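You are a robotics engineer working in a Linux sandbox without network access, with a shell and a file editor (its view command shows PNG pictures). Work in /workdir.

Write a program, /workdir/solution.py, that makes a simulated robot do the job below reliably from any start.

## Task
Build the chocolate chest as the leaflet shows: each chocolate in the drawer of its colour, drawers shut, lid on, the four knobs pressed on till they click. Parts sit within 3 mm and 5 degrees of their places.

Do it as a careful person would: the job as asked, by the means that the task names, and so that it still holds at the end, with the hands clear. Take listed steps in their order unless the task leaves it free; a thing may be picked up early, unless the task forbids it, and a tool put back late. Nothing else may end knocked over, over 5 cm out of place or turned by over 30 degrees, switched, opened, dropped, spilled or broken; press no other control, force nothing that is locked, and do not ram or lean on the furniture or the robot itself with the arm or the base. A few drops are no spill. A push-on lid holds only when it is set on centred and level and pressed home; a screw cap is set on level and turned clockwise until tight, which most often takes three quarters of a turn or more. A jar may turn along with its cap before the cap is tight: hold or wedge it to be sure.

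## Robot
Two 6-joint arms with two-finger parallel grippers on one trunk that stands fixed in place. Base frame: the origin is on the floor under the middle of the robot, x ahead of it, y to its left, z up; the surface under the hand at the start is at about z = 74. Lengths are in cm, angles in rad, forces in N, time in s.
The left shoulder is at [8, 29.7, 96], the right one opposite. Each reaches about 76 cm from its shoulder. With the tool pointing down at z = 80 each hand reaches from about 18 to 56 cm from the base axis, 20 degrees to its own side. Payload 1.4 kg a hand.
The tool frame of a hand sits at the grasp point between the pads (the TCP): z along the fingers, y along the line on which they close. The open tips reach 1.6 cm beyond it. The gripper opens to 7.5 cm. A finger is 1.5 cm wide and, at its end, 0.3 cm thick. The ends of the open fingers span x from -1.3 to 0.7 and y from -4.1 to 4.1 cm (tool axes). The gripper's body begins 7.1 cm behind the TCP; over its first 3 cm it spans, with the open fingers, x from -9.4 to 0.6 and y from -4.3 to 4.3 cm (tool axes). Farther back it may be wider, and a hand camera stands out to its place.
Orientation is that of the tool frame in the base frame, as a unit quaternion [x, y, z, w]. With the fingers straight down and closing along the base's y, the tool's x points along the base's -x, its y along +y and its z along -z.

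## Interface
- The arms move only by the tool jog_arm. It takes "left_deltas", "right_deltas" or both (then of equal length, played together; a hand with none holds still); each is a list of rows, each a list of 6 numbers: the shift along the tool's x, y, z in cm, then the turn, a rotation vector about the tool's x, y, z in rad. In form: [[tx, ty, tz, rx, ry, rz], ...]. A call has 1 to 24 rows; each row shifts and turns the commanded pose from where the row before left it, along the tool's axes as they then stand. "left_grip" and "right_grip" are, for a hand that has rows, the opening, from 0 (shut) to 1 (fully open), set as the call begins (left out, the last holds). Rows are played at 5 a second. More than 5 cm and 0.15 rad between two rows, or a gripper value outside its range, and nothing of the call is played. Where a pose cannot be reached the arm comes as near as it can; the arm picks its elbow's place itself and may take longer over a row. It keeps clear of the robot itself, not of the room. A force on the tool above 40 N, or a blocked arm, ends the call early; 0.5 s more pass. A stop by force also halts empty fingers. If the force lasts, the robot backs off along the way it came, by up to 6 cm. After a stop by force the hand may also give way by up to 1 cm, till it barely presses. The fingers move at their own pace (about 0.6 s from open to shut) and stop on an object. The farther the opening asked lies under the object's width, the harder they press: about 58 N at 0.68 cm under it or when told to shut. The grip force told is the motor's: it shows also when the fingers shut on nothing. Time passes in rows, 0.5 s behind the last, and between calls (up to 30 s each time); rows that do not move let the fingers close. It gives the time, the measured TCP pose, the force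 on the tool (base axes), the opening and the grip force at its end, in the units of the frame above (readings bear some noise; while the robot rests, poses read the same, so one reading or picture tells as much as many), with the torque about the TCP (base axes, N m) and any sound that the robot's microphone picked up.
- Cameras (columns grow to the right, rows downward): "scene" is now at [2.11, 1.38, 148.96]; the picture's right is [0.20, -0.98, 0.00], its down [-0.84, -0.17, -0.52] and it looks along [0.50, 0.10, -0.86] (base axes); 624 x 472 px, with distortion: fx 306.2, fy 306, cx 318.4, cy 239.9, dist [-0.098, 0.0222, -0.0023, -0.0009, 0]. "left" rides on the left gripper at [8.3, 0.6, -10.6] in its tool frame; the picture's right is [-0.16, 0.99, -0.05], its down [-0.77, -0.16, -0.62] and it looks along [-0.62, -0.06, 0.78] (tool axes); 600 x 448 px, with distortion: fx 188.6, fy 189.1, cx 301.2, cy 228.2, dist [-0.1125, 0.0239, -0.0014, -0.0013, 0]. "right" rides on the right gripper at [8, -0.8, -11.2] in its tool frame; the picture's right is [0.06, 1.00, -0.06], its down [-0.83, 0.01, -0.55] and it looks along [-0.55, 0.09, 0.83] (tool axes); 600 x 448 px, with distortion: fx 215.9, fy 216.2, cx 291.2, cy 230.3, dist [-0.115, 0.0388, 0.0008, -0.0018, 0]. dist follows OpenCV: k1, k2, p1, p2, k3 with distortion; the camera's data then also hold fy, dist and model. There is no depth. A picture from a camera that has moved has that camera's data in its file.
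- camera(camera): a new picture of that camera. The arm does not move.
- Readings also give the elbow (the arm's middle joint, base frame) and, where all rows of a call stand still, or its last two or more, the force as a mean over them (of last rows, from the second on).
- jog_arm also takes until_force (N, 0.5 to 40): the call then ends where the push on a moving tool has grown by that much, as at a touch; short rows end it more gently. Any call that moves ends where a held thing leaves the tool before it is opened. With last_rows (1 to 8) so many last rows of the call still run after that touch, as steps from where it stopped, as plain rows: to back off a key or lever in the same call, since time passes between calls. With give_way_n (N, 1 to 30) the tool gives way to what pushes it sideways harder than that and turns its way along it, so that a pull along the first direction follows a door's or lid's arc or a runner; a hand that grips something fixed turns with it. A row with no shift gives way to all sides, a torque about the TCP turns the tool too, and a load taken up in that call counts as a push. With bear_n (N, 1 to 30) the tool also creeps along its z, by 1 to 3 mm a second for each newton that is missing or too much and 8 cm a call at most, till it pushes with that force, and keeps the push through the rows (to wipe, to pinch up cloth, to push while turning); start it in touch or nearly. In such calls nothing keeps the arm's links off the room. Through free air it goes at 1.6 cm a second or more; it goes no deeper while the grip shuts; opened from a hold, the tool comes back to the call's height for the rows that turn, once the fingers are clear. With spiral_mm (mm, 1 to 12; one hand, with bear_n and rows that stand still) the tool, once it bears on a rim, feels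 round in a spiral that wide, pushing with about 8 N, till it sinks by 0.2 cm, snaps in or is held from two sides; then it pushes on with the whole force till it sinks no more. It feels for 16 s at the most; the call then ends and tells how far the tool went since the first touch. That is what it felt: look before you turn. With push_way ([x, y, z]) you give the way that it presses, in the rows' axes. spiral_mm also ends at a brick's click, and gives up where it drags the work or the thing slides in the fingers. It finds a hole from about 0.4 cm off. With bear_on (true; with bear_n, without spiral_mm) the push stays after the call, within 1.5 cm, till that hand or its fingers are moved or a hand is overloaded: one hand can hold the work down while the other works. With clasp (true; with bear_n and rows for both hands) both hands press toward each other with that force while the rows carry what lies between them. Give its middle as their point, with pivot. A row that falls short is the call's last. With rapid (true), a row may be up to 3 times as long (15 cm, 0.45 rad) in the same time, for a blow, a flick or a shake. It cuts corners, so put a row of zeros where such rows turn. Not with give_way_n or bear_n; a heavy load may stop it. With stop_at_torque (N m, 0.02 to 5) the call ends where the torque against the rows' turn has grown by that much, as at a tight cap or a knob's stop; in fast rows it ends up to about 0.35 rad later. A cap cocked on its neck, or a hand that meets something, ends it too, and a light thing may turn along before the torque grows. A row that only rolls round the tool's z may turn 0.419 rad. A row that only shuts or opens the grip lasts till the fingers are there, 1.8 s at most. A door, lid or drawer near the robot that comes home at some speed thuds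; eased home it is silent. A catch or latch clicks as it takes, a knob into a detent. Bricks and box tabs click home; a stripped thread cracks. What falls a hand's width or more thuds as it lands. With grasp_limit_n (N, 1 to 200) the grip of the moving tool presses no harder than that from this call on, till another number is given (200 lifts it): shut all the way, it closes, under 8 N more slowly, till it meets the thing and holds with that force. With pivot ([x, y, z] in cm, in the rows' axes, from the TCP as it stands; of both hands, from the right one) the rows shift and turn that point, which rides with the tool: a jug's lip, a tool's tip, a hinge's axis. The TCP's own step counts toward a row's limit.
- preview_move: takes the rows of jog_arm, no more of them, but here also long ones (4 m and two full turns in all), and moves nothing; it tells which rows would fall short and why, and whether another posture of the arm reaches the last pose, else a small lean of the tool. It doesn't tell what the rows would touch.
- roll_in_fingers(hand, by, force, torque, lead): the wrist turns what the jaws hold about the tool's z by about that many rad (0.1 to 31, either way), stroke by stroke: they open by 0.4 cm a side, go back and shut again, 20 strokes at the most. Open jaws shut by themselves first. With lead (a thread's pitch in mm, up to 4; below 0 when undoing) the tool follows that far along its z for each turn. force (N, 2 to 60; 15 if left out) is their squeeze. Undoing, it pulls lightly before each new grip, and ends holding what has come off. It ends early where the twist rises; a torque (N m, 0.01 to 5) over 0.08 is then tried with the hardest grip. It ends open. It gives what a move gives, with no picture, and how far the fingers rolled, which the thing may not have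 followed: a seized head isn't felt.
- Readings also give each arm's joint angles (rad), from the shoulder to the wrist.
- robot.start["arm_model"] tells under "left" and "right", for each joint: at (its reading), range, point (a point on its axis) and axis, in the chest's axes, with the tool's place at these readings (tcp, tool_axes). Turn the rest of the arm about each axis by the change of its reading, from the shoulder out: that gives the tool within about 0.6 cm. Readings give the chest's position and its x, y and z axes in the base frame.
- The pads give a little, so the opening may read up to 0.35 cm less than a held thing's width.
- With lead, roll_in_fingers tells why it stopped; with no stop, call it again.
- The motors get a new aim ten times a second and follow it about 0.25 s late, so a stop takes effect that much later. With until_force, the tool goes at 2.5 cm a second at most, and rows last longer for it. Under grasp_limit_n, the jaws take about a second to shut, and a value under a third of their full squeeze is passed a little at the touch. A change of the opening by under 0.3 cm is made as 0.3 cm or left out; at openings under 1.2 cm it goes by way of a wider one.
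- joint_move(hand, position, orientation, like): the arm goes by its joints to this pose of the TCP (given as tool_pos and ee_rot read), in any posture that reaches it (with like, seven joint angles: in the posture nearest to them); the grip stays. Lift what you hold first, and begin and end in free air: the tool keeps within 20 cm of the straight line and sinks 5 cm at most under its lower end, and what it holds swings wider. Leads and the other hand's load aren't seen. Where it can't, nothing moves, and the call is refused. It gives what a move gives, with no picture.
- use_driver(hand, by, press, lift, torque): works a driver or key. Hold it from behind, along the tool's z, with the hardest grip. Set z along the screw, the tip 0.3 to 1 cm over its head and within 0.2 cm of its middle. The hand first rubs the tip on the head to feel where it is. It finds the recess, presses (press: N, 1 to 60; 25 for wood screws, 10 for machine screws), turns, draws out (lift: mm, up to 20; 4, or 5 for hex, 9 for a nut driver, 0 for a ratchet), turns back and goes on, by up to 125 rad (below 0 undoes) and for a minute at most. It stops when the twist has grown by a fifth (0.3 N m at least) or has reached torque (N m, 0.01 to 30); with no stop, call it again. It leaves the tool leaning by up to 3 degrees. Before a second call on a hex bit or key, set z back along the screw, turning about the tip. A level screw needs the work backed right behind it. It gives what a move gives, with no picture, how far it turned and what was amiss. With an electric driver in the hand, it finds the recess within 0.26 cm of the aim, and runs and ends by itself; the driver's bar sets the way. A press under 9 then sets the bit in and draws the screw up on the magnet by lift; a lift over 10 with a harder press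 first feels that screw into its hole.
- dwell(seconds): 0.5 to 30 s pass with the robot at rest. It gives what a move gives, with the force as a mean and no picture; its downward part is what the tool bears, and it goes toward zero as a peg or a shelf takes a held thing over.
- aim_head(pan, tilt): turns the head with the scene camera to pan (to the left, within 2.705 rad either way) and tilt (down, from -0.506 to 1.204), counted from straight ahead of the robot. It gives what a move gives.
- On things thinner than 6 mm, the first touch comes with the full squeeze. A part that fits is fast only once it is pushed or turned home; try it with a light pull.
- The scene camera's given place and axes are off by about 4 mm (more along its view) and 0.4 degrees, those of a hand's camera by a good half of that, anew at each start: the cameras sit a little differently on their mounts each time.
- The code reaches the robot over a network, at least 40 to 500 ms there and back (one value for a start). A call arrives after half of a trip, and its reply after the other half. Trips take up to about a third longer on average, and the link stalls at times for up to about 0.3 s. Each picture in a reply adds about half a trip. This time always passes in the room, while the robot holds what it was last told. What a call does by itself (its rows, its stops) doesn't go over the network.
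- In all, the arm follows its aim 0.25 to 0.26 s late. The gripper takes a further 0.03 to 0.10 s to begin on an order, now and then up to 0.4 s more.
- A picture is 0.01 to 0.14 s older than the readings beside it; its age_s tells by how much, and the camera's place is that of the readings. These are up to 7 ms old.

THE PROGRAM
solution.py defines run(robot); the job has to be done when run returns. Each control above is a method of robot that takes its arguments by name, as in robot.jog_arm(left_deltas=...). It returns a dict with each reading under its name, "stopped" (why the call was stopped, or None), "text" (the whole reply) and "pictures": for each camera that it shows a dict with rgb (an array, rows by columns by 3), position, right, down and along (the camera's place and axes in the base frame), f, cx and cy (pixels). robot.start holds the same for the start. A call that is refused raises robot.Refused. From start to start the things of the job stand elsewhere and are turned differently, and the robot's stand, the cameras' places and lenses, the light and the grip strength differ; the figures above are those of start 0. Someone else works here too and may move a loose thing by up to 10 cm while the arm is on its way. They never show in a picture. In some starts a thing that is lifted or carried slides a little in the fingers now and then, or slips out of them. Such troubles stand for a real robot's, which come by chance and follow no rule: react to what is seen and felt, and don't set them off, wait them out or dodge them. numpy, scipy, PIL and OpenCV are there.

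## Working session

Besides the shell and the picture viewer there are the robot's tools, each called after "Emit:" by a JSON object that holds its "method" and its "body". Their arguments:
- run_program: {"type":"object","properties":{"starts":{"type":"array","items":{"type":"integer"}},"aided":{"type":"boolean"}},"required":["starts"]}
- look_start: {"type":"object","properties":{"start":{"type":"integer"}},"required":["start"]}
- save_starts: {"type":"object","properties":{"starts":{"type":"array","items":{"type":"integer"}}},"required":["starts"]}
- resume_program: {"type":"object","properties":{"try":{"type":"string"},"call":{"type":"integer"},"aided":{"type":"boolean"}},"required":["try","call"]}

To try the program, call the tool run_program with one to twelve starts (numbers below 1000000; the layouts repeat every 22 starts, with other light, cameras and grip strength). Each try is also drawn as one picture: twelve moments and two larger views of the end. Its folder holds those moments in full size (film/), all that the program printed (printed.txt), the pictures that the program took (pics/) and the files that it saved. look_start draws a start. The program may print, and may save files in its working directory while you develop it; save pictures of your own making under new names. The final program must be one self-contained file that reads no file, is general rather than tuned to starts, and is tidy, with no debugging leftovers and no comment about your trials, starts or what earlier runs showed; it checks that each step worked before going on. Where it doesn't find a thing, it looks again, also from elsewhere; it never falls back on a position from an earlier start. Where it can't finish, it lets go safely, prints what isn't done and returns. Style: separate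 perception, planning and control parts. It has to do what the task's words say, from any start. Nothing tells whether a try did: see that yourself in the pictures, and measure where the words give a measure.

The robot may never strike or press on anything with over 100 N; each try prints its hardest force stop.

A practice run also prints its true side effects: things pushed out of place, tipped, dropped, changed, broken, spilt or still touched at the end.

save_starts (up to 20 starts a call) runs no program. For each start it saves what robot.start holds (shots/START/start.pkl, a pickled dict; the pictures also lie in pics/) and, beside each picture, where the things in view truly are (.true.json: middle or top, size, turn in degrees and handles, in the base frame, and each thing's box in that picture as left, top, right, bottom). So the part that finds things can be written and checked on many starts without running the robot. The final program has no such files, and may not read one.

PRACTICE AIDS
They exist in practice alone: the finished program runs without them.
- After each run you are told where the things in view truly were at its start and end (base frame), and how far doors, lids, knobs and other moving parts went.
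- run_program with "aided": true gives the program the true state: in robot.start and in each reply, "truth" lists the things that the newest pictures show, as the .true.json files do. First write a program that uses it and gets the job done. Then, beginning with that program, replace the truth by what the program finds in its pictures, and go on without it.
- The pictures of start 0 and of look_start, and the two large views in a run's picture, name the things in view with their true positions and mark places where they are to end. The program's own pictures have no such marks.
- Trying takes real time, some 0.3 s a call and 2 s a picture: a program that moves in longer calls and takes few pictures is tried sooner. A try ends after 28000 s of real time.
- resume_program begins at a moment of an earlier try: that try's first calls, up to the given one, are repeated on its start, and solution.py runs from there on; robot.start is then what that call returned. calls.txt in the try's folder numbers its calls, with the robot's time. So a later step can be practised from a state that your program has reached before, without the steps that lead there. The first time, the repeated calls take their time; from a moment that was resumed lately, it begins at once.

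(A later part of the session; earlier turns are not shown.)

```bash
cd /workdir && cat src/j_control.py src/l_fitting.py
```

```text
# =============================================================================
# Control: soft joints with friction, steered by their readings and by sight
# =============================================================================

FRICTION = np.array([4, 1, 6, 6, 6, 5]) / 1000
SHOULDER_FRICTION_BY_LOAD = 0.0014
STOP_SCATTER = np.array([1.0, 1.5, 2.0, 2.0, 2.2, 2.0]) / 1000
RUN_UP = np.array([0, 12, -13, 14, 12, 12]) / 1000
STIFFNESS = np.array([80, 80, 80, 10, 10, 10]) * 100
FULL_SQUEEZE, LIGHT_SQUEEZE = 200, 1.5
LEAST_JAW_STEP = 0.31
JOINT_SETS = np.array(list(itertools.product((0.0, 1.0), repeat=6)))


class Trouble(Exception):
    """A step did not work out; it may be tried again."""


class Link:
    """The robot's controls, with an ear for clicks and for word that an arm touches something."""

    def __init__(self, robot):
        self.robot, self.clicks, self.leaning = robot, 0, False

    def call(self, control, **arguments):
        try:
            reply = getattr(self.robot, control)(**arguments)
        except self.robot.Refused as refusal:
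            raise Trouble(f"{control} is refused: {refusal}") from refusal
        self.clicks += any(line.startswith("heard") and ("snap" in line or "click" in line)
                           for line in reply["text"].splitlines())
        self.leaning = "leant on" in reply["text"]
        return reply


def gauge(tool, points, axes, tolerance):
    """The matrix that turns a shift and turn of the tool into errors of points that it carries.

    The errors are taken along `axes`, in units of `tolerance` (for all, by axis or by point).
    """
    return np.vstack([np.c_[axes.T, -axes.T @ skew(point - tool[:3, 3])] / allowed[:, None]
                      for point, allowed in zip(points, np.broadcast_to(tolerance, points.shape))]
                     + [np.eye(6)[3:] / 0.06])


def tool_gauge(tool, tolerance):
    return gauge(tool, apply(tool, [(0, -2, 1), (0, 2, 1), (-1, 0, -1)]), np.eye(3), tolerance)


def play(aims, **options):
    """Play motor aims, given for one arm or both, as rows; False if the robot stopped early."""
    link, belief = next((arm.link, arm.belief) for arm in aims)
    rows = {arm.hand + "_deltas": arm.rows(aims[arm]) for arm in aims}
    gaps = {arm: arm.gap for arm in aims}
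    reply = link.call("jog_arm", **rows, **options)
    belief.read(reply)
    for arm in aims:
        arm.aim = arm.q if reply["stopped"] else aims[arm][-1]
        pressed = abs(arm.aim - arm.q) > 0.003
        belief.arms[arm.hand].play[pressed] = np.sign(arm.aim - arm.q)[pressed]
    if reply["stopped"]:
        for arm in aims:
            arm.restate()
        for arm in aims:
            if arm.holding() and "left the tool" in reply["stopped"]:
                arm.check_slip(gaps[arm])
    return not reply["stopped"]


def clasp(rest, forces):
    """Let arms push with given forces, without leaving their `rest` postures."""
    goals = {arm: q + jacobian(arm.hand, q)[:3].T @ forces[arm] / STIFFNESS for arm, q in rest.items()}
    count = max(len(arm.steps(arm.aim, goal, 0.8)) for arm, goal in goals.items())
    return play({arm: [*np.linspace(arm.aim, goal, min(count, 22) + 1)[1:], goal]
                 for arm, goal in goals.items()})


class Arm:
    """One arm. It keeps the commanded pose, and learns how far each joint stops short of it."""

    def __init__(self, link, belief, hand):
        self.link, self.belief, self.hand = link, belief, hand
        self.aim, self.grasp = self.q, None
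        self.bias, self.friction, self.way = np.zeros(6), FRICTION.copy(), np.zeros(6)
        self.restate()

    @property
    def q(self):
        return self.belief.arms[self.hand].q

    @property
    def gap(self):
        return self.belief.arms[self.hand].gap

    @property
    def squeeze(self):
        return self.belief.arms[self.hand].squeeze

    @property
    def tool(self):
        return self.belief.pose(self.hand)

    def holding(self):
        return next((part for part in self.belief.parts if part.parent == self.hand), None)

    def check_slip(self, former_gap):
        """The robot may report a slip while the jaws still press on the part; they decide."""
        if self.gap < max(former_gap - 0.3, 0.3) or self.squeeze < 0.5:
            part = self.holding()
            self.belief.lose(part)
            self.open(max(self.gap, 0) + 0.5)
            raise Trouble(f"the {part.name} has slipped out")

    def restate(self):
        """Set the commanded pose outright, so that program and robot agree on it."""
        T = forward(self.hand, np.clip(self.aim, JOINT_LOW + 0.01, JOINT_HIGH - 0.01))
        with suppress(Trouble):
            self.belief.read(self.link.call(
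                "joint_move", hand=self.hand, position=T[:3, 3].tolist(),
                orientation=Rotation.from_matrix(T[:3, :3]).as_quat().tolist()))

    def relax(self):
        """Drop what is left of the last command, and with it any push."""
        if self.send(self.steps(self.aim, self.q, 3.0)):
            self.restate()

    def rows(self, aims):
        poses = [forward(self.hand, q) for q in [self.aim, *aims]]
        return [untwist(inv(a) @ b).tolist() for a, b in zip(poses, poses[1:])]

    def send(self, aims, opening=None, **options):
        if opening is not None:
            options[self.hand + "_grip"] = float(np.clip(opening / FULLY_OPEN, 0, 1))
        return all(play({self: aims[first:first + 24]}, **options) for first in range(0, len(aims), 24))

    def steps(self, start, goal, step):
        """Even steps of the joints, each within `step` cm and the turn that a row allows."""
        for count in itertools.count(int(abs(goal - start).max() / 0.14) + 1):
            aims = np.linspace(start, goal, count + 1)
            poses = [forward(self.hand, q) for q in aims]
            if (np.array([separation(a, b) for a, b in zip(poses, poses[1:])]) < (step, 0.13)).all():
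                return list(aims[1:])

    def sweep(self, postures, opening=None, step=3.2):
        """Pass through postures; if the robot stops on the way, go on more slowly."""
        for number, posture_ in enumerate(postures, 1):
            for slower in (1, 2, 3):
                aims = self.steps(self.aim, posture_, step / slower)
                if number == len(postures):
                    aims[-1:] = [posture_ + ([self.aim, *aims][-2] - posture_) * k for k in (0.3, 0, 0)]
                if self.send(aims, opening):
                    break
            else:
                return False
        return self.arrived()

    def arrived(self):
        """The robot holds back from its own body without a word; the readings tell."""
        there = abs(self.aim - self.q).max() < 0.06 and not self.link.leaning
        if not there:
            self.relax()
        return there

    def travel(self, q, opening=None):
        """Go to a posture by a clear way. The jaws change their opening once they have room."""
        if abs(q - self.q).max() > 0.3:
            self.restate()
        held = [part for part in self.belief.located() if part.root().parent == self.hand]
        back = inv(self.tool)
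        room = Room(self.belief, self.hand, dict.fromkeys(held))
        load = [(part.shape, back @ self.belief.pose(part)) for part in held]
        gaps = [self.gap] if opening is None or abs(opening - self.gap) < 0.3 else [self.gap, opening]
        for _ in range(3):
            if room.clearance(self.q, gaps[-1]) < room.clearance(self.q, gaps[0], limit=0.5):
                self.withdraw(Z)
        return self.sweep(room.route(self.q, q, gaps, load), opening)

    def shut(self, squeeze, opening=0):
        return self.send([self.aim], opening, grasp_limit_n=squeeze)

    def shut_lightly(self, width):
        """Take hold of a frail thing; False if the fingers meet nothing.

        Jaws that are told to shut press hard for a moment, whatever the limit. So they make one
        slow step that ends at about the thing's width, again and again till they feel it.
        """
        least = width - 0.35
        while width > least:
            for spare in (1.15, LEAST_JAW_STEP - 0.02):
                self.shut(FULL_SQUEEZE, width + spare)
            self.shut(LIGHT_SQUEEZE, self.gap - LEAST_JAW_STEP)
            if self.squeeze > LIGHT_SQUEEZE:
                return True
            width = min(width - 0.01, self.gap + 0.01)
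        return False

    def open(self, opening):
        return self.send([self.aim], min(opening, FULLY_OPEN))

    def motors(self, T):
        """Motor angles that truly bring the tool to T, with all known errors taken out."""
        q = self.belief.motors_for(self.hand, T, -0.02)
        if q is None:
            return None
        return q + self.belief[self.hand, "offset"] - self.belief.joint_error(self.hand, q)

    def lead(self, way):
        """How far the aim of each joint must be ahead of it to move it that way."""
        load = abs(gravity_torques(self.hand, self.q)) * np.eye(6)[1]
        return self.bias + way * (self.friction + SHOULDER_FRICTION_BY_LOAD * load)

    def follow(self, moves, **options):
        """Turn the joints by each row of `moves` in turn, leading them by friction and play."""
        belief, taken_up = self.belief, self.belief.arms[self.hand].play
        way, furthest, aims = np.zeros(6), np.zeros(6), []
        for move in moves:
            turning = abs(move - furthest) > np.where(way == 0, 1e-5, 0.002)
            way = np.where(turning, np.sign(move - furthest), way)
            furthest = np.where((move - furthest) * way > 0, move, furthest)
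            slack = -belief[self.hand, "play"] * (way - taken_up) * abs(way)
            goal = self.q + move + slack + self.lead(way)
            aims += self.steps(aims[-1] if aims else self.aim, goal, 4.5)
        self.way = way
        return self.send(aims + aims[-1:], **options)

    def glide(self, poses, step=0.6, care=None, **options):
        """Move the tool along straight lines.

        `care` is a gauge of the errors that matter. Joints whose move would add more scatter
        than it removes error stay where they are.
        """
        path = [U for a, b in zip([self.tool, *poses], poses) for U in straight(a, b, step, 0.1)]
        targets = [self.motors(T) for T in [self.tool, *path]]
        if any(q is None for q in targets):
            return False
        moves = np.array(targets[1:]) - targets[0]
        active, wanted = self.choose_joints(moves, care)
        moves += np.outer(np.linspace(0, 1, len(moves) + 1)[1:], wanted - moves[-1])
        return self.follow(moves * active, **options)

    def withdraw(self, way=None):
        for distance in (3, 2):
            if self.glide([backed_off(self.tool, distance, way)], step=1.0):
                break

    def lift(self, up):
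        """Raise the hand; if its load sticks, pull harder by aiming higher."""
        start = self.tool
        for height in (2.5, 3.5, 4.5, 6.0):
            goals = [shifted(start, up * height * share) for share in (1, 0.7, 0.4, 0)]
            self.glide([next((T for T in goals if self.motors(T) is not None), start)])
            if (self.tool[:3, 3] - start[:3, 3]) @ up > 1.0:
                break

    def nudge(self, T, care):
        """A small move. Most joints would stick and then jump, so they take a run-up."""
        start, goal = self.motors(self.tool), self.motors(T)
        if start is None or goal is None:
            return False
        active, wanted = self.choose_joints(np.array([goal - start]), care)
        return self.follow([wanted - RUN_UP * active * k for k in (1, 1, 0.5, 0)])

    def choose_joints(self, moves, care):
        J = (tool_gauge(self.tool, 0.1) if care is None else care) @ jacobian(
            self.hand, self.q + moves[-1] + self.belief[self.hand, "offset"])
        needed, choices = abs(moves).max(axis=0) > 0.02, []
        for active in JOINT_SETS[(JOINT_SETS >= needed).all(axis=1)]:
            wanted = moves[-1] * active
            wanted += np.linalg.solve((J * active).T @ (J * active) + np.eye(6) * 300,
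                                      (J * active).T @ J @ (moves[-1] - wanted))
            miss = np.sum((J @ (wanted - moves[-1])) ** 2) + np.sum((J * active * STOP_SCATTER) ** 2)
            choices.append((miss + 1e3 * (not active.any()), active, wanted))
        return min(choices, key=lambda choice: choice[0])[1:]

    def learn_friction(self, start):
        """After a move through free air: see how far the joints have stopped short."""
        error = (self.aim - self.q - self.lead(self.way)).clip(-0.012, 0.012) * abs(self.way)
        error *= (abs(self.q - start) > 0.0012) | (error * self.way > 0) | (RUN_UP != 0)
        self.bias = (self.bias + 0.4 * error).clip(-0.015, 0.015)
        self.friction = (self.friction + 0.15 * error * self.way).clip(FRICTION - 0.004, 0.015)

    def miss(self, T, care):
        """The largest error by a gauge, between the tool and T."""
        tool = self.tool
        return abs(care @ np.r_[T[:3, 3] - tool[:3, 3], rot_log(T[:3, :3] @ tool[:3, :3].T)]).max()

    def trim(self, T, care, tries=4):
        """Correct by the readings till the tool is at T, as the gauge has it."""
        for _ in range(tries):
            start, near = self.q, separation(self.tool, T)[0] < 0.8
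            if self.miss(T, care) < 1 or not (
                    (self.nudge(T, care) if near else self.glide([T], 1.0)) and self.arrived()):
                break
            self.learn_friction(start)
        return self.miss(T, care) < 1


# =============================================================================
# Skills 3: fitting parts into the chest
# =============================================================================

PRESS_FORCES = (4, 7, 10, 13, 16, 20)
SEAT_LEEWAY = dict(divider=0.18, drawer=0.18, shelf=0.28, lid=0.28, knob=0.28, chocolate=0.36)


class Fitter(Worker):
    def place_on(self, parent, local):
        return self.belief.pose(parent) @ self.belief.scaled(local)

    def watch(self, arm, part, *others):
        view = self.look(arm, part, *others, self.carcass)
        if part.parent == arm.hand:
            self.check_hold(arm, part, view)
        if view.denies(self.carcass) and not track_part(view, self.carcass, 2.0):
            raise Trouble("the chest is not where it was")
        return view

    def go_to_chest(self, arm, tool, opening=None):
        """Travel to the chest, and make sure that nobody has moved it meanwhile."""
        chest, before = self.carcass, self.belief.pose(self.carcass)
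        self.go(arm, tool, opening)
        view = self.look(arm, chest, *filter(None, [arm.holding()]))
        if (view.denies(chest) and not track_part(view, chest, 2.0)
                or separation(before, self.belief.pose(chest))[0] > 1.5):
            self.survey()
            raise Trouble("the chest has been moved")

    def look_from_side(self, arm, plate):
        """A hand sees a plate that it holds only edge on, so the other hand looks at its face."""
        helper, T = self.arms[other(arm.hand)], self.belief.pose(plate)
        q = plan_view(self.belief, helper.hand, T[:3, 3] + Z, 29, along=T[:3, 0])
        if q is not None and helper.travel(q, FULLY_OPEN):
            self.belief.loosen(plate, freedom(plate) * 0.3)
            self.look(helper, plate, self.carcass)
        self.park([helper.hand])

    def steer(self, arm, part, parent, local, points, step):
        """Move, look and correct till points of the held part are where `local` puts them."""
        def goal():
            place = self.place_on(parent, local)
            tool = place @ inv(part.local)
            return tool, gauge(tool, apply(place, points * self.belief.scale),
                               self.belief.pose(parent)[:3, :3], step.tolerance)

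        chest = self.belief.pose(self.carcass)
        for _ in range(4 if step.free else 2):
            tool, care = goal()
            if step.free:
                arm.trim(tool, care * 1.2)
            else:
                arm.glide([tool], step=0.35, care=care)
            self.watch(arm, part, self.carcass if part.kind == "knob" else parent)
            if arm.miss(*goal()) < 1:
                return True
            if separation(chest, self.belief.pose(self.carcass))[0] > 0.35:
                return False
        return step.free and arm.miss(*goal()) < 2.5

    def guide(self, arm, step, aim, turn):
        """Lead a held part through the stages of its way; False where it catches."""
        part, parent = step.part, step.parent
        self.watch(arm, part, parent)
        if part is self.divider:
            self.look_from_side(arm, part)
        if part.kind == "knob":
            self.back_chest(parent)
        self.link.clicks, points = 0, apply(inv(turn), step.way.points)
        through = all(self.steer(arm, part, parent, aim @ stage_.offset @ turn, points, stage_)
                      for stage_ in step.way.stages[1:])
        if part.kind != "knob":
            return through
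        part.fast = (through or self.link.clicks > 0) and self.press_home(arm, part, parent)
        return part.fast

    def insert(self, step):
        """Fetch a part and put it into its seat; where it catches, draw back and aim anew."""
        belief, part, parent, seat, way = self.belief, *step
        seating = plan_seating(belief, part, self.place_on(parent, seat), way)
        arm = self.fetch(part, lambda hand, grasp: seating(hand, grasp)[0])
        turn = seating(arm.hand, arm.grasp)[1]

        def tool_at(stage_):
            return self.place_on(parent, seat @ stage_.offset @ turn) @ inv(part.local)

        self.go_to_chest(arm, tool_at(way.stages[0]))
        rest = belief.scaled(seat) @ pose(R=rot_z(yaw_of(turn)))
        part.haunt, is_in = None if part is self.divider else (parent, rest), False
        for side_step in way.side_steps:
            aim = seat @ pose(side_step + release_lift(belief, part))
            try:
                is_in = self.guide(arm, step, aim, turn)
            finally:
                if not is_in and arm.holding():
                    arm.glide([tool_at(stage_) for stage_ in way.stages[1::-1]])
            if is_in:
                short = (inv(self.place_on(parent, seat)) @ belief.pose(part))[1, 3]
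                self.let_go(arm, part, parent, shifted(rest, Y * short * (part.kind == "drawer")),
                            way.spare, way.retreat)
                return self.check_seat(arm, part)
        part.tumbled = part.is_round
        if parent is self.carcass:
            self.doubt_seats()
        raise Trouble(f"the {part.name} does not go in")

    def doubt_seats(self):
        """The drawers and the divider may have slid forward; they are to be pushed home anew."""
        for part in [*self.drawers.values()] + [self.divider] * (self.shelf.parent is not self.carcass):
            if part.parent is self.carcass:
                part.local = shifted(part.local, -0.3 * Y)

    def check_seat(self, arm, part):
        """Look at a part that has been let go; from above, if it does not show from here."""
        view = self.watch(arm, part, part.parent)
        if not view.confirms(part):
            view = self.inspect(part, hand=arm.hand, along=Z)
        if view.denies(part) and view.fits[part].fill < 0.8:
            self.belief.lose(part)
            raise Trouble(f"the {part.name} has not stayed in its seat")

    def back_chest(self, drawer):
        """Set the right hand's fingertips against the back wall, behind a drawer's peg."""
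        belief, arm, chest = self.belief, self.arms["right"], self.carcass
        tool, opening = plan_backing(belief, chest, drawer)
        if tool is None:
            raise Trouble("the right hand does not get behind the chest")
        if (np.array(separation(arm.tool, belief.pose(chest) @ tool)) > (1.5, 0.1)).any():
            self.go(arm, belief.pose(chest) @ shifted(tool, 1.2 * Y), opening)
        self.look(arm, chest)
        arm.glide([belief.pose(chest) @ shifted(tool, -0.05 * Y)], step=0.4)
        self.look(arm, chest)

    def press_home(self, arm, knob, drawer):
        """Press a knob against the backing hand, ever harder till it clicks.

        If no click is heard, a light pull tells: a knob that is fast takes the drawer along.
        """
        backer, push = self.arms["right"], self.belief.pose(self.carcass)[:3, 1]
        rest = {arm: arm.q, backer: backer.q}
        for force in PRESS_FORCES:
            if self.link.clicks or not clasp(rest, {arm: push * force, backer: -push * force}):
                break
        clasp(rest, dict.fromkeys(rest, np.zeros(3)))
        if self.link.clicks:
            return True
        arm.glide([shifted(arm.tool, -0.9 * push)], step=0.3)
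        self.watch(arm, knob, drawer)
        return separation(self.belief.pose(knob), self.place_on(drawer, PEG))[0] < 0.15

    def push_home(self, step):
        """Push a part that lies in the chest to the back, with both fingertips."""
        belief, arm, part, push = self.belief, self.use("left"), step.part, step.way.push
        seat, has_knob = belief.scaled(step.seat), any(kin.fast for kin in belief.family(part))
        tips = seat @ pose(push.point * belief.scale, tool_axes(QUARTER, rad(44)))
        leeway = 0.1 + 0.1 * push.opening

        def tool(ahead, up=0.0):
            place = belief.pose(self.carcass) @ shifted(tips, (0, ahead, up))
            return place @ pose((0.6, 0, -FINGER_TIP))

        for beyond in (0.15, 0.3, 0.45):
            start = min(part.local[1, 3] - seat[1, 3], 0) - 1.2 - 1.9 * has_knob
            self.go(arm, tool(start - 1.0, 2.0), push.opening)
            arm.trim(tool(start), tool_gauge(tool(start), (leeway, leeway, 0.3)))
            arm.glide([tool(beyond)], step=0.35, care=tool_gauge(tool(beyond), 0.2))
            belief.put(part, self.carcass, seat, freedom(part) * 0.2)
            arm.glide([tool(start), tool(start - 0.5, 3.0)], step=1.5)
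            self.go(arm, belief.pose(self.carcass) @ seat @ push.lookout, FULLY_OPEN)
            self.check_seat(arm, part)
            if self.sits(step):
                return
        if part is self.divider:
            belief.attach(part, None)
        elif not has_knob:
            self.pull_out(part)
        raise Trouble(f"the {part.name} does not go home")

    def sits(self, step):
        """Whether a part was in its seat when last seen. It cannot be too deep or too far back."""
        part = step.part
        off = inv(self.belief.scaled(step.seat)) @ part.local
        distance = norm(np.clip(off[:3, 3], (-1, -1, 0), (1, part.is_round, part.kind != "chocolate")))
        return (part.located and part.parent is step.parent and not part.tumbled
                and (part.fast or part.kind != "knob")
                and distance < SEAT_LEEWAY[part.kind] and tilt_of(off) < rad(4)
                and norm(off[:3, 3]) < 0.6)
```

Emit:
{"method": "run_program", "body": {"starts": [511,512,513,514,515,516,517,518,519,520,521,522]}}

```text
start 511: the simulator could not run this start; take another

start 512: the simulator could not run this start; take another

start 513: the simulator could not run this start; take another

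start 514: the simulator could not run this start; take another

start 515: the simulator could not run this start; take another

start 516: the simulator could not run this start; take another

start 517: the simulator could not run this start; take another

start 518: the program ran to its end; ended at 1202 s after 862 calls; force stops 0; side effects: none; picture: runs/108_start518/film.png
truly, at the start (base frame, cm): chest carcass middle [45.9, 18.0, 77.9], turned -79.0 degrees; gold divider middle [47.8, 52.2, 75.9], turned 13.0 degrees; white shelf insert middle [19.8, 42.4, 75.5], turned 16.0 degrees; gold bow lid middle [54.0, -20.9, 75.2], turned 70.0 degrees; green paper drawer middle [38.1, 41.6, 75.3], turned -111.0 degrees; green foil chocolate middle [56.3, -4.5, 74.8], turned 55.0 degrees; purple paper drawer middle [63.5, 24.9, 75.3], turned -90.0 degrees; purple foil chocolate middle [60.4, 4.6, 74.8], turned 91.0 degrees; red paper drawer middle [55.4, 42.4, 75.3], turned -89.0 degrees; red foil chocolate middle [61.7, 8.5, 74.8], turned -103.0 degrees; blue paper drawer middle [45.1, 34.3, 75.3], turned -79.0 degrees; blue foil chocolate middle [58.8, 35.3, 74.8], turned 129.0 degrees; gold drawer knob middle [47.4, 0.1, 74.6], turned -150.0 degrees; gold drawer knob middle [60.4, 16.7, 74.6], turned 100.0 degrees; gold drawer knob middle [37.7, 17.8, 74.6], turned -138.0 degrees; gold drawer knob middle [51.7, 5.8, 74.6], turned -77.0 degrees
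truly, at the end (base frame, cm): chest carcass middle [42.3, -2.0, 77.9], turned -131.0 degrees; gold divider middle [42.5, -2.2, 76.1], turned -131.0 degrees; white shelf insert middle [42.5, -2.2, 79.5], turned -131.0 degrees; gold bow lid middle [42.4, -2.2, 82.8], turned 49.0 degrees; green paper drawer middle [44.1, 0.2, 76.0], turned -131.0 degrees; green foil chocolate middle [44.3, 0.1, 75.8], turned -18.0 degrees; purple paper drawer middle [40.3, -4.0, 76.0], turned -131.0 degrees; purple foil chocolate middle [40.5, -4.1, 75.8], turned 158.0 degrees; red paper drawer middle [44.1, 0.3, 79.5], turned -131.0 degrees; blue paper drawer middle [40.3, -4.1, 79.5], turned -132.0 degrees; gold drawer knob middle [41.3, 2.8, 79.5], turned -131.0 degrees; gold drawer knob middle [41.3, 2.7, 76.0], turned -131.0 degrees; gold drawer knob middle [37.5, -1.6, 79.5], turned 48.0 degrees; gold drawer knob middle [37.5, -1.6, 76.0], turned -131.0 degrees
The chest is built.

start 519: the simulator could not run this start; take another

start 520: the simulator could not run this start; take another

start 521: the simulator could not run this start; take another

start 522: the simulator could not run this start; take another
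```

```bash
cd /workdir && ls -la runs | tail -16 && for d in runs/108_*; do echo $d; ls $d | head; done; free -m; uptime
```

```text
drwxr-xr-x   5 agent agent  4096 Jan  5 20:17 107_start1106
drwxr-xr-x   5 agent agent  4096 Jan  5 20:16 107_start1107
drwxr-xr-x   5 agent agent  4096 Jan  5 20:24 107_start1108
drwxr-xr-x   5 agent agent  4096 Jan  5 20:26 107_start1119
drwxr-xr-x   4 agent agent  4096 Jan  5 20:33 108_start511
drwxr-xr-x   4 agent agent  4096 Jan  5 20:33 108_start512
drwxr-xr-x   4 agent agent  4096 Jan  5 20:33 108_start513
drwxr-xr-x   4 agent agent  4096 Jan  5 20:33 108_start514
drwxr-xr-x   4 agent agent  4096 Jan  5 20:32 108_start515
drwxr-xr-x   4 agent agent  4096 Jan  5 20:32 108_start516
drwxr-xr-x   4 agent agent  4096 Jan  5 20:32 108_start517
drwxr-xr-x   4 agent agent  4096 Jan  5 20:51 108_start518
drwxr-xr-x   4 agent agent  4096 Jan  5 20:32 108_start519
drwxr-xr-x   4 agent agent  4096 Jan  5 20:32 108_start520
drwxr-xr-x   4 agent agent  4096 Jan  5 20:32 108_start521
drwxr-xr-x   4 agent agent  4096 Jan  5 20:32 108_start522
runs/108_start511
pics
printed.txt
solution.py
runs/108_start512
pics
printed.txt
solution.py
runs/108_start513
pics
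printed.txt
solution.py
runs/108_start514
pics
printed.txt
solution.py
runs/108_start515
pics
printed.txt
solution.py
runs/108_start516
pics
printed.txt
solution.py
runs/108_start517
pics
printed.txt
solution.py
runs/108_start518
calls.txt
film
film.png
pics
printed.txt
solution.py
runs/108_start519
pics
printed.txt
solution.py
runs/108_start520
pics
printed.txt
solution.py
runs/108_start521
pics
printed.txt
solution.py
runs/108_start522
pics
printed.txt
solution.py
               total        used        free      shared  buff/cache   available
Mem:            3983         366        3549          13         311        3617
Swap:              0           0           0
 20:52:25 up  1:39,  0 users,  load average: 1.95, 2.03, 1.51
```

View /workdir/runs/108_start518/film.png

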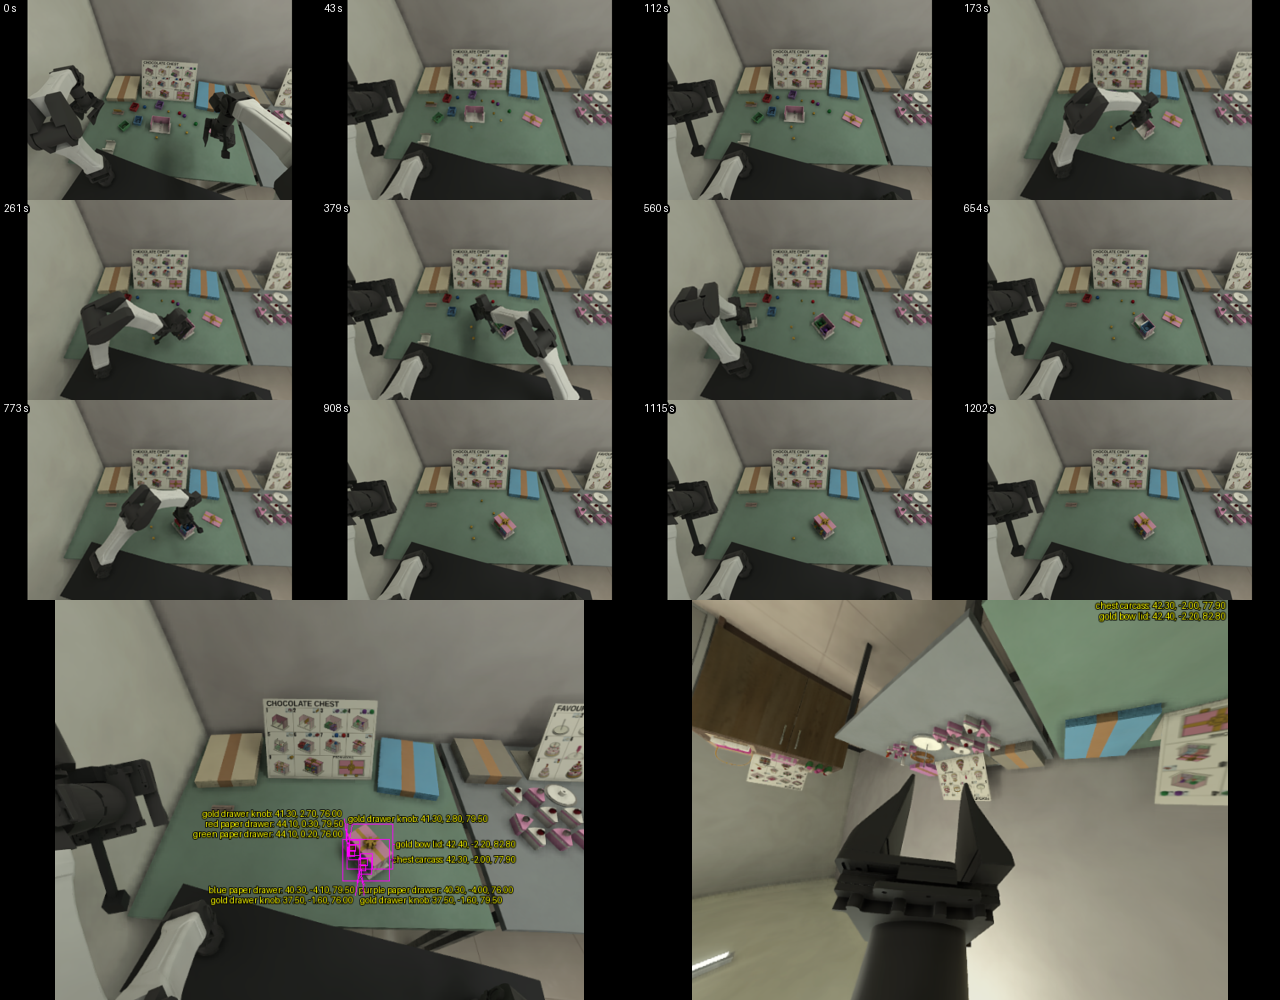

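```bash
cd /workdir && for d in runs/108_*; do echo "$d pics=$(ls $d/pics | grep -c png) last=$(ls -t --full-time $d/pics | sed -n 2p | awk '{print $7,$9}') first=$(ls -tr --full-time $d/pics | sed -n 2p | awk '{print $7}') printed=$(stat -c '%s %y' $d/printed.txt)"; cat $d/printed.txt | tail -5; done; dmesg 2>/dev/null | tail -5; ps aux --sort=-%mem | head -8
```

```text
runs/108_start511 pics=222 last=00:00:00.000000000 000_left.json first=00:00:00.000000000 printed=0 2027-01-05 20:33:04.691121650 +0000
runs/108_start512 pics=234 last=00:00:00.000000000 000_left.json first=00:00:00.000000000 printed=0 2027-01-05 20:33:06.493920180 +0000
runs/108_start513 pics=213 last=00:00:00.000000000 000_left.json first=00:00:00.000000000 printed=35 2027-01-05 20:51:40.377967162 +0000
Setback: the knob has slipped out.
runs/108_start514 pics=233 last=00:00:00.000000000 000_left.json first=00:00:00.000000000 printed=85 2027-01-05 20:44:48.905949807 +0000
Setback: the red drawer has slipped out.
Setback: the shelf has shifted in the hand.
runs/108_start515 pics=244 last=00:00:00.000000000 000_left.json first=00:00:00.000000000 printed=0 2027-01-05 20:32:06.450068093 +0000
runs/108_start516 pics=223 last=00:00:00.000000000 000_left.json first=00:00:00.000000000 printed=85 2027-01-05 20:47:46.733957307 +0000
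Setback: the carcass is not in the hand.
Setback: the purple drawer has slipped out.
runs/108_start517 pics=241 last=00:00:00.000000000 000_left.json first=00:00:00.000000000 printed=0 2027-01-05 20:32:36.011690377 +0000
runs/108_start518 pics=234 last=00:00:00.000000000 000_left.json first=00:00:00.000000000 printed=20 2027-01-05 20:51:34.685966922 +0000
The chest is built.
runs/108_start519 pics=241 last=00:00:00.000000000 000_left.json first=00:00:00.000000000 printed=0 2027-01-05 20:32:35.452746737 +0000
runs/108_start520 pics=238 last=00:00:00.000000000 000_left.json first=00:00:00.000000000 printed=0 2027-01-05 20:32:36.183716230 +0000
runs/108_start521 pics=115 last=00:00:00.000000000 000_left.json first=00:00:00.000000000 printed=214 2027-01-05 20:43:19.933946054 +0000
Setback: the chest has been moved.
Setback: the divider does not go home.
Setback: the fingers have missed the divider.
Setback: there is no way to grasp the divider.
Setback: there is no way to grasp the divider.
runs/108_start522 pics=234 last=00:00:00.000000000 000_left.json first=00:00:00.000000000 printed=0 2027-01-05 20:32:06.856284593 +0000
USER       PID %CPU %MEM    VSZ   RSS TTY      STAT START   TIME COMMAND
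root         1  1.6  0.3  65936 13660 ?        S<Ll 19:12   1:40 /process_api --firecracker-init --addr 0.0.0.0:2024 --max-ws-buffer-size 32768 --block-local-connections --log-vsock-port 5002 --control-vsock-port 5001 --listen-vsock-port 2024 --tcp-readiness-only --auth-required
agent     8826  0.0  0.1   7112  4232 ?        R    20:52   0:00 ps aux --sort=-%mem
agent     7687  0.0  0.0   5764  3576 ?        Ss   19:25   0:00 bash /dev/fd/3
agent     8827  0.0  0.0   7696  3240 ?        S    20:52   0:00 head -8
agent     8653  0.0  0.0   5764  2900 ?        S    20:52   0:00 bash /dev/fd/3
agent     8654  3.7  0.0   5504  2672 ?        S    20:52   0:00 bash /dev/fd/3
```

```bash
cd /workdir && cat runs/108_start521/printed.txt; ls runs/108_start521/pics | grep png | tr '\n' ' '; cat tools/pc.py
```

```text
Setback: the chest has been moved.
Setback: the divider does not go home.
Setback: the fingers have missed the divider.
Setback: there is no way to grasp the divider.
Setback: there is no way to grasp the divider.
000_left.png 000_right.png 000_scene.png 007_scene.png 009_scene.png 013_left.png 016_left.png 020_left.png 024_left.png 027_left.png 037_right.png 041_right.png 045_right.png 048_right.png 052_right.png 057_scene.png 062_left.png 064_left.png 070_left.png 074_left.png 084_left.png 089_scene.png 094_left.png 096_left.png 102_left.png 108_left.png 109_left.png 113_right.png 121_left.png 125_left.png 127_left.png 129_left.png 131_left.png 133_left.png 136_left.png 139_right.png 147_left.png 153_left.png 157_left.png 163_left.png 165_left.png 167_left.png 170_left.png 172_left.png 175_right.png 183_left.png 189_left.png 191_left.png 193_left.png 195_left.png 199_left.png 211_left.png 214_scene.png 218_left.png 220_left.png 225_left.png 230_left.png 231_left.png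 235_left.png 237_left.png 240_left.png 242_left.png 244_left.png 247_left.png 260_left.png 264_scene.png 267_left.png 269_left.png 275_left.png 281_left.png 286_left.png 290_left.png 295_left.png 299_left.png 304_left.png 310_scene.png 313_left.png 319_left.png 322_scene.png 326_right.png 330_right.png 336_right.png 340_right.png 348_right.png 352_scene.png 364_left.png 378_left.png 392_left.png 395_scene.png 400_left.png 403_left.png 406_left.png 408_left.png 418_scene.png 419_scene.png 420_scene.png 424_left.png 428_left.png 433_left.png 441_scene.png 442_scene.png 445_left.png 448_left.png 452_left.png 455_left.png 462_right.png 464_right.png 467_right.png 469_right.png 477_left.png 480_left.png 484_left.png 487_left.png 491_left.png 496_right.png # pc.py RUN_startS zoom x0 y0 w h cols t1 t2 ... : raw hand pictures at robot times (or #index)
import sys,glob,cv2,numpy as np
d='/workdir/runs/'+sys.argv[1];z=float(sys.argv[2]);x,y,w,h,cols=map(int,sys.argv[3:8])
fs=sorted(glob.glob(d+'/pics/*.png')+glob.glob(d+'/pics/*.jpg'),key=lambda f:int(f.split('/')[-1].split('_')[0]))
ims=[]
for a in sys.argv[8:]:
    f=min(fs,key=lambda f:abs(int(f.split('/')[-1].split('_')[0])-int(a)));im=cv2.imread(f)
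    if 'scene' not in f:im=im[::-1,::-1]
    im=cv2.resize(im[y:y+h,x:x+w],None,fx=z,fy=z,interpolation=cv2.INTER_CUBIC if z>1 else cv2.INTER_AREA)
    cv2.putText(im,f.split('/')[-1][:-4],(2,12),0,0.45,(0,255,255));ims.append(im)
H=max(i.shape[0] for i in ims);W=max(i.shape[1] for i in ims);M=np.zeros((-(-len(ims)//cols)*H,cols*W,3),'u1')
for k,i in enumerate(ims): M[k//cols*H:k//cols*H+i.shape[0],k%cols*W:k%cols*W+i.shape[1]]=i
cv2.imwrite('/tmp/ov.png',M)
```

```bash
cd /workdir && python3 tools/pc.py 108_start521 0.8 130 40 340 280 5 109 113 121 125 127 129 131 133 136 139 147 153 157 163 165 167 170 172 175 183 189 191 193 195 199
```

```text
(no output)
```

View /tmp/ov.png

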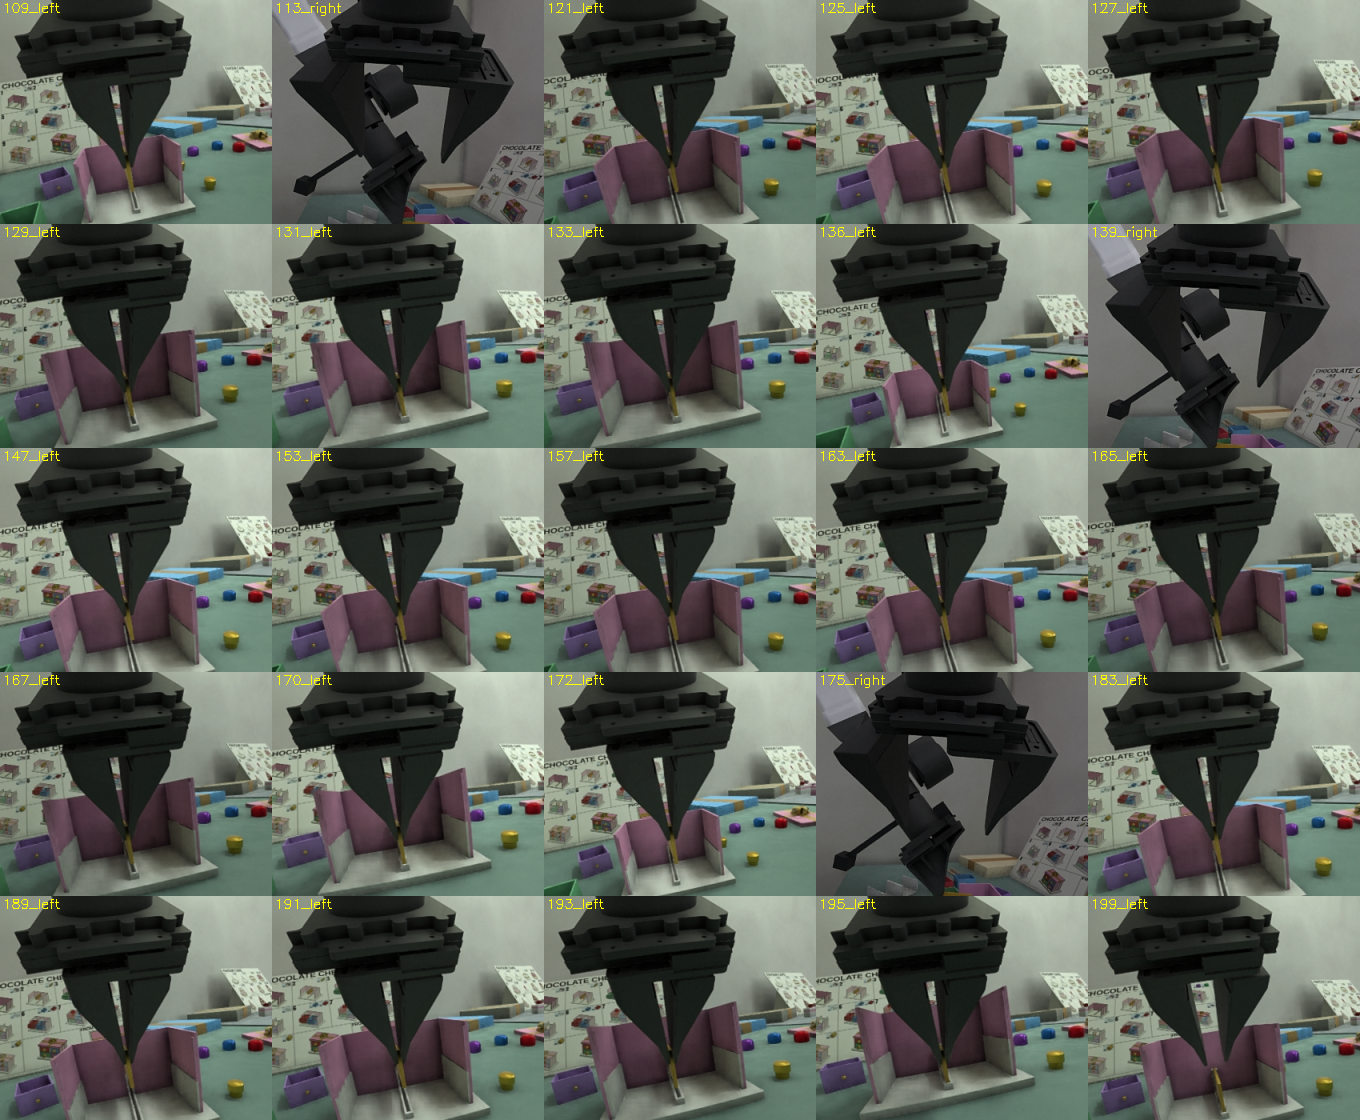

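```bash
cd /workdir && python3 tools/pc.py 108_start521 0.7 110 100 380 300 5 199 211 214 218 220 225 230 231 235 237 240 242 244 247 260 264 267 269 275 281 286 290 295 299 304
```

```text
(no output)
```

View /tmp/ov.png

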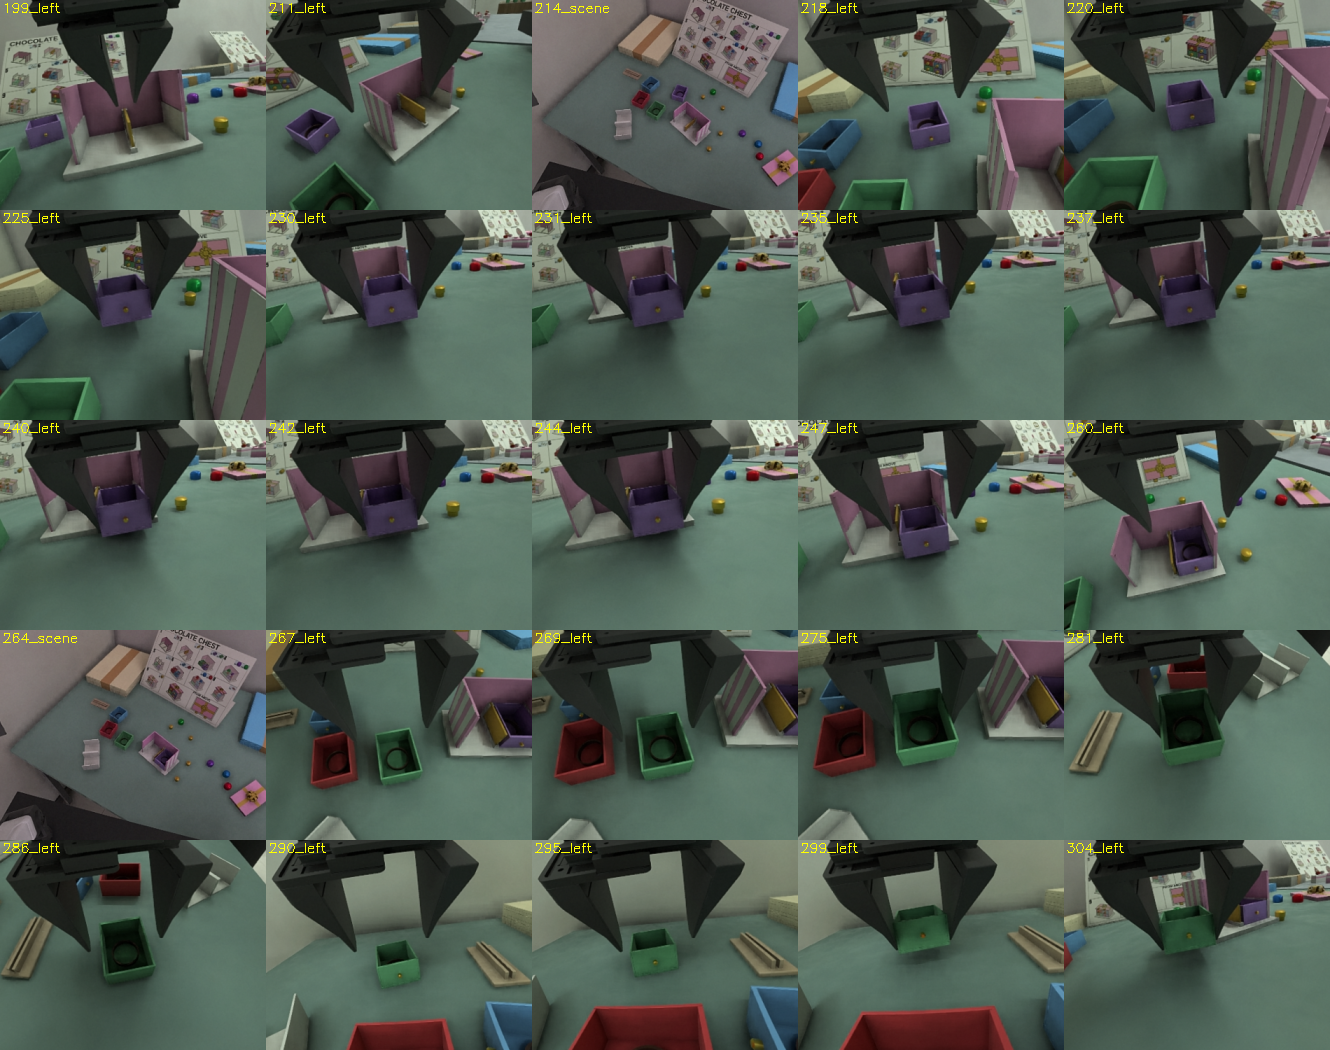

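```bash
cd /workdir && python3 tools/pc.py 108_start521 0.7 110 100 380 300 5 310 322 326 330 336 340 348 352 364 378 392 395 400 403 406 408 418 424 428 433 441 445 448 452 455 462 464 467 469 477 480 484 487 491 496
```

```text
(no output)
```

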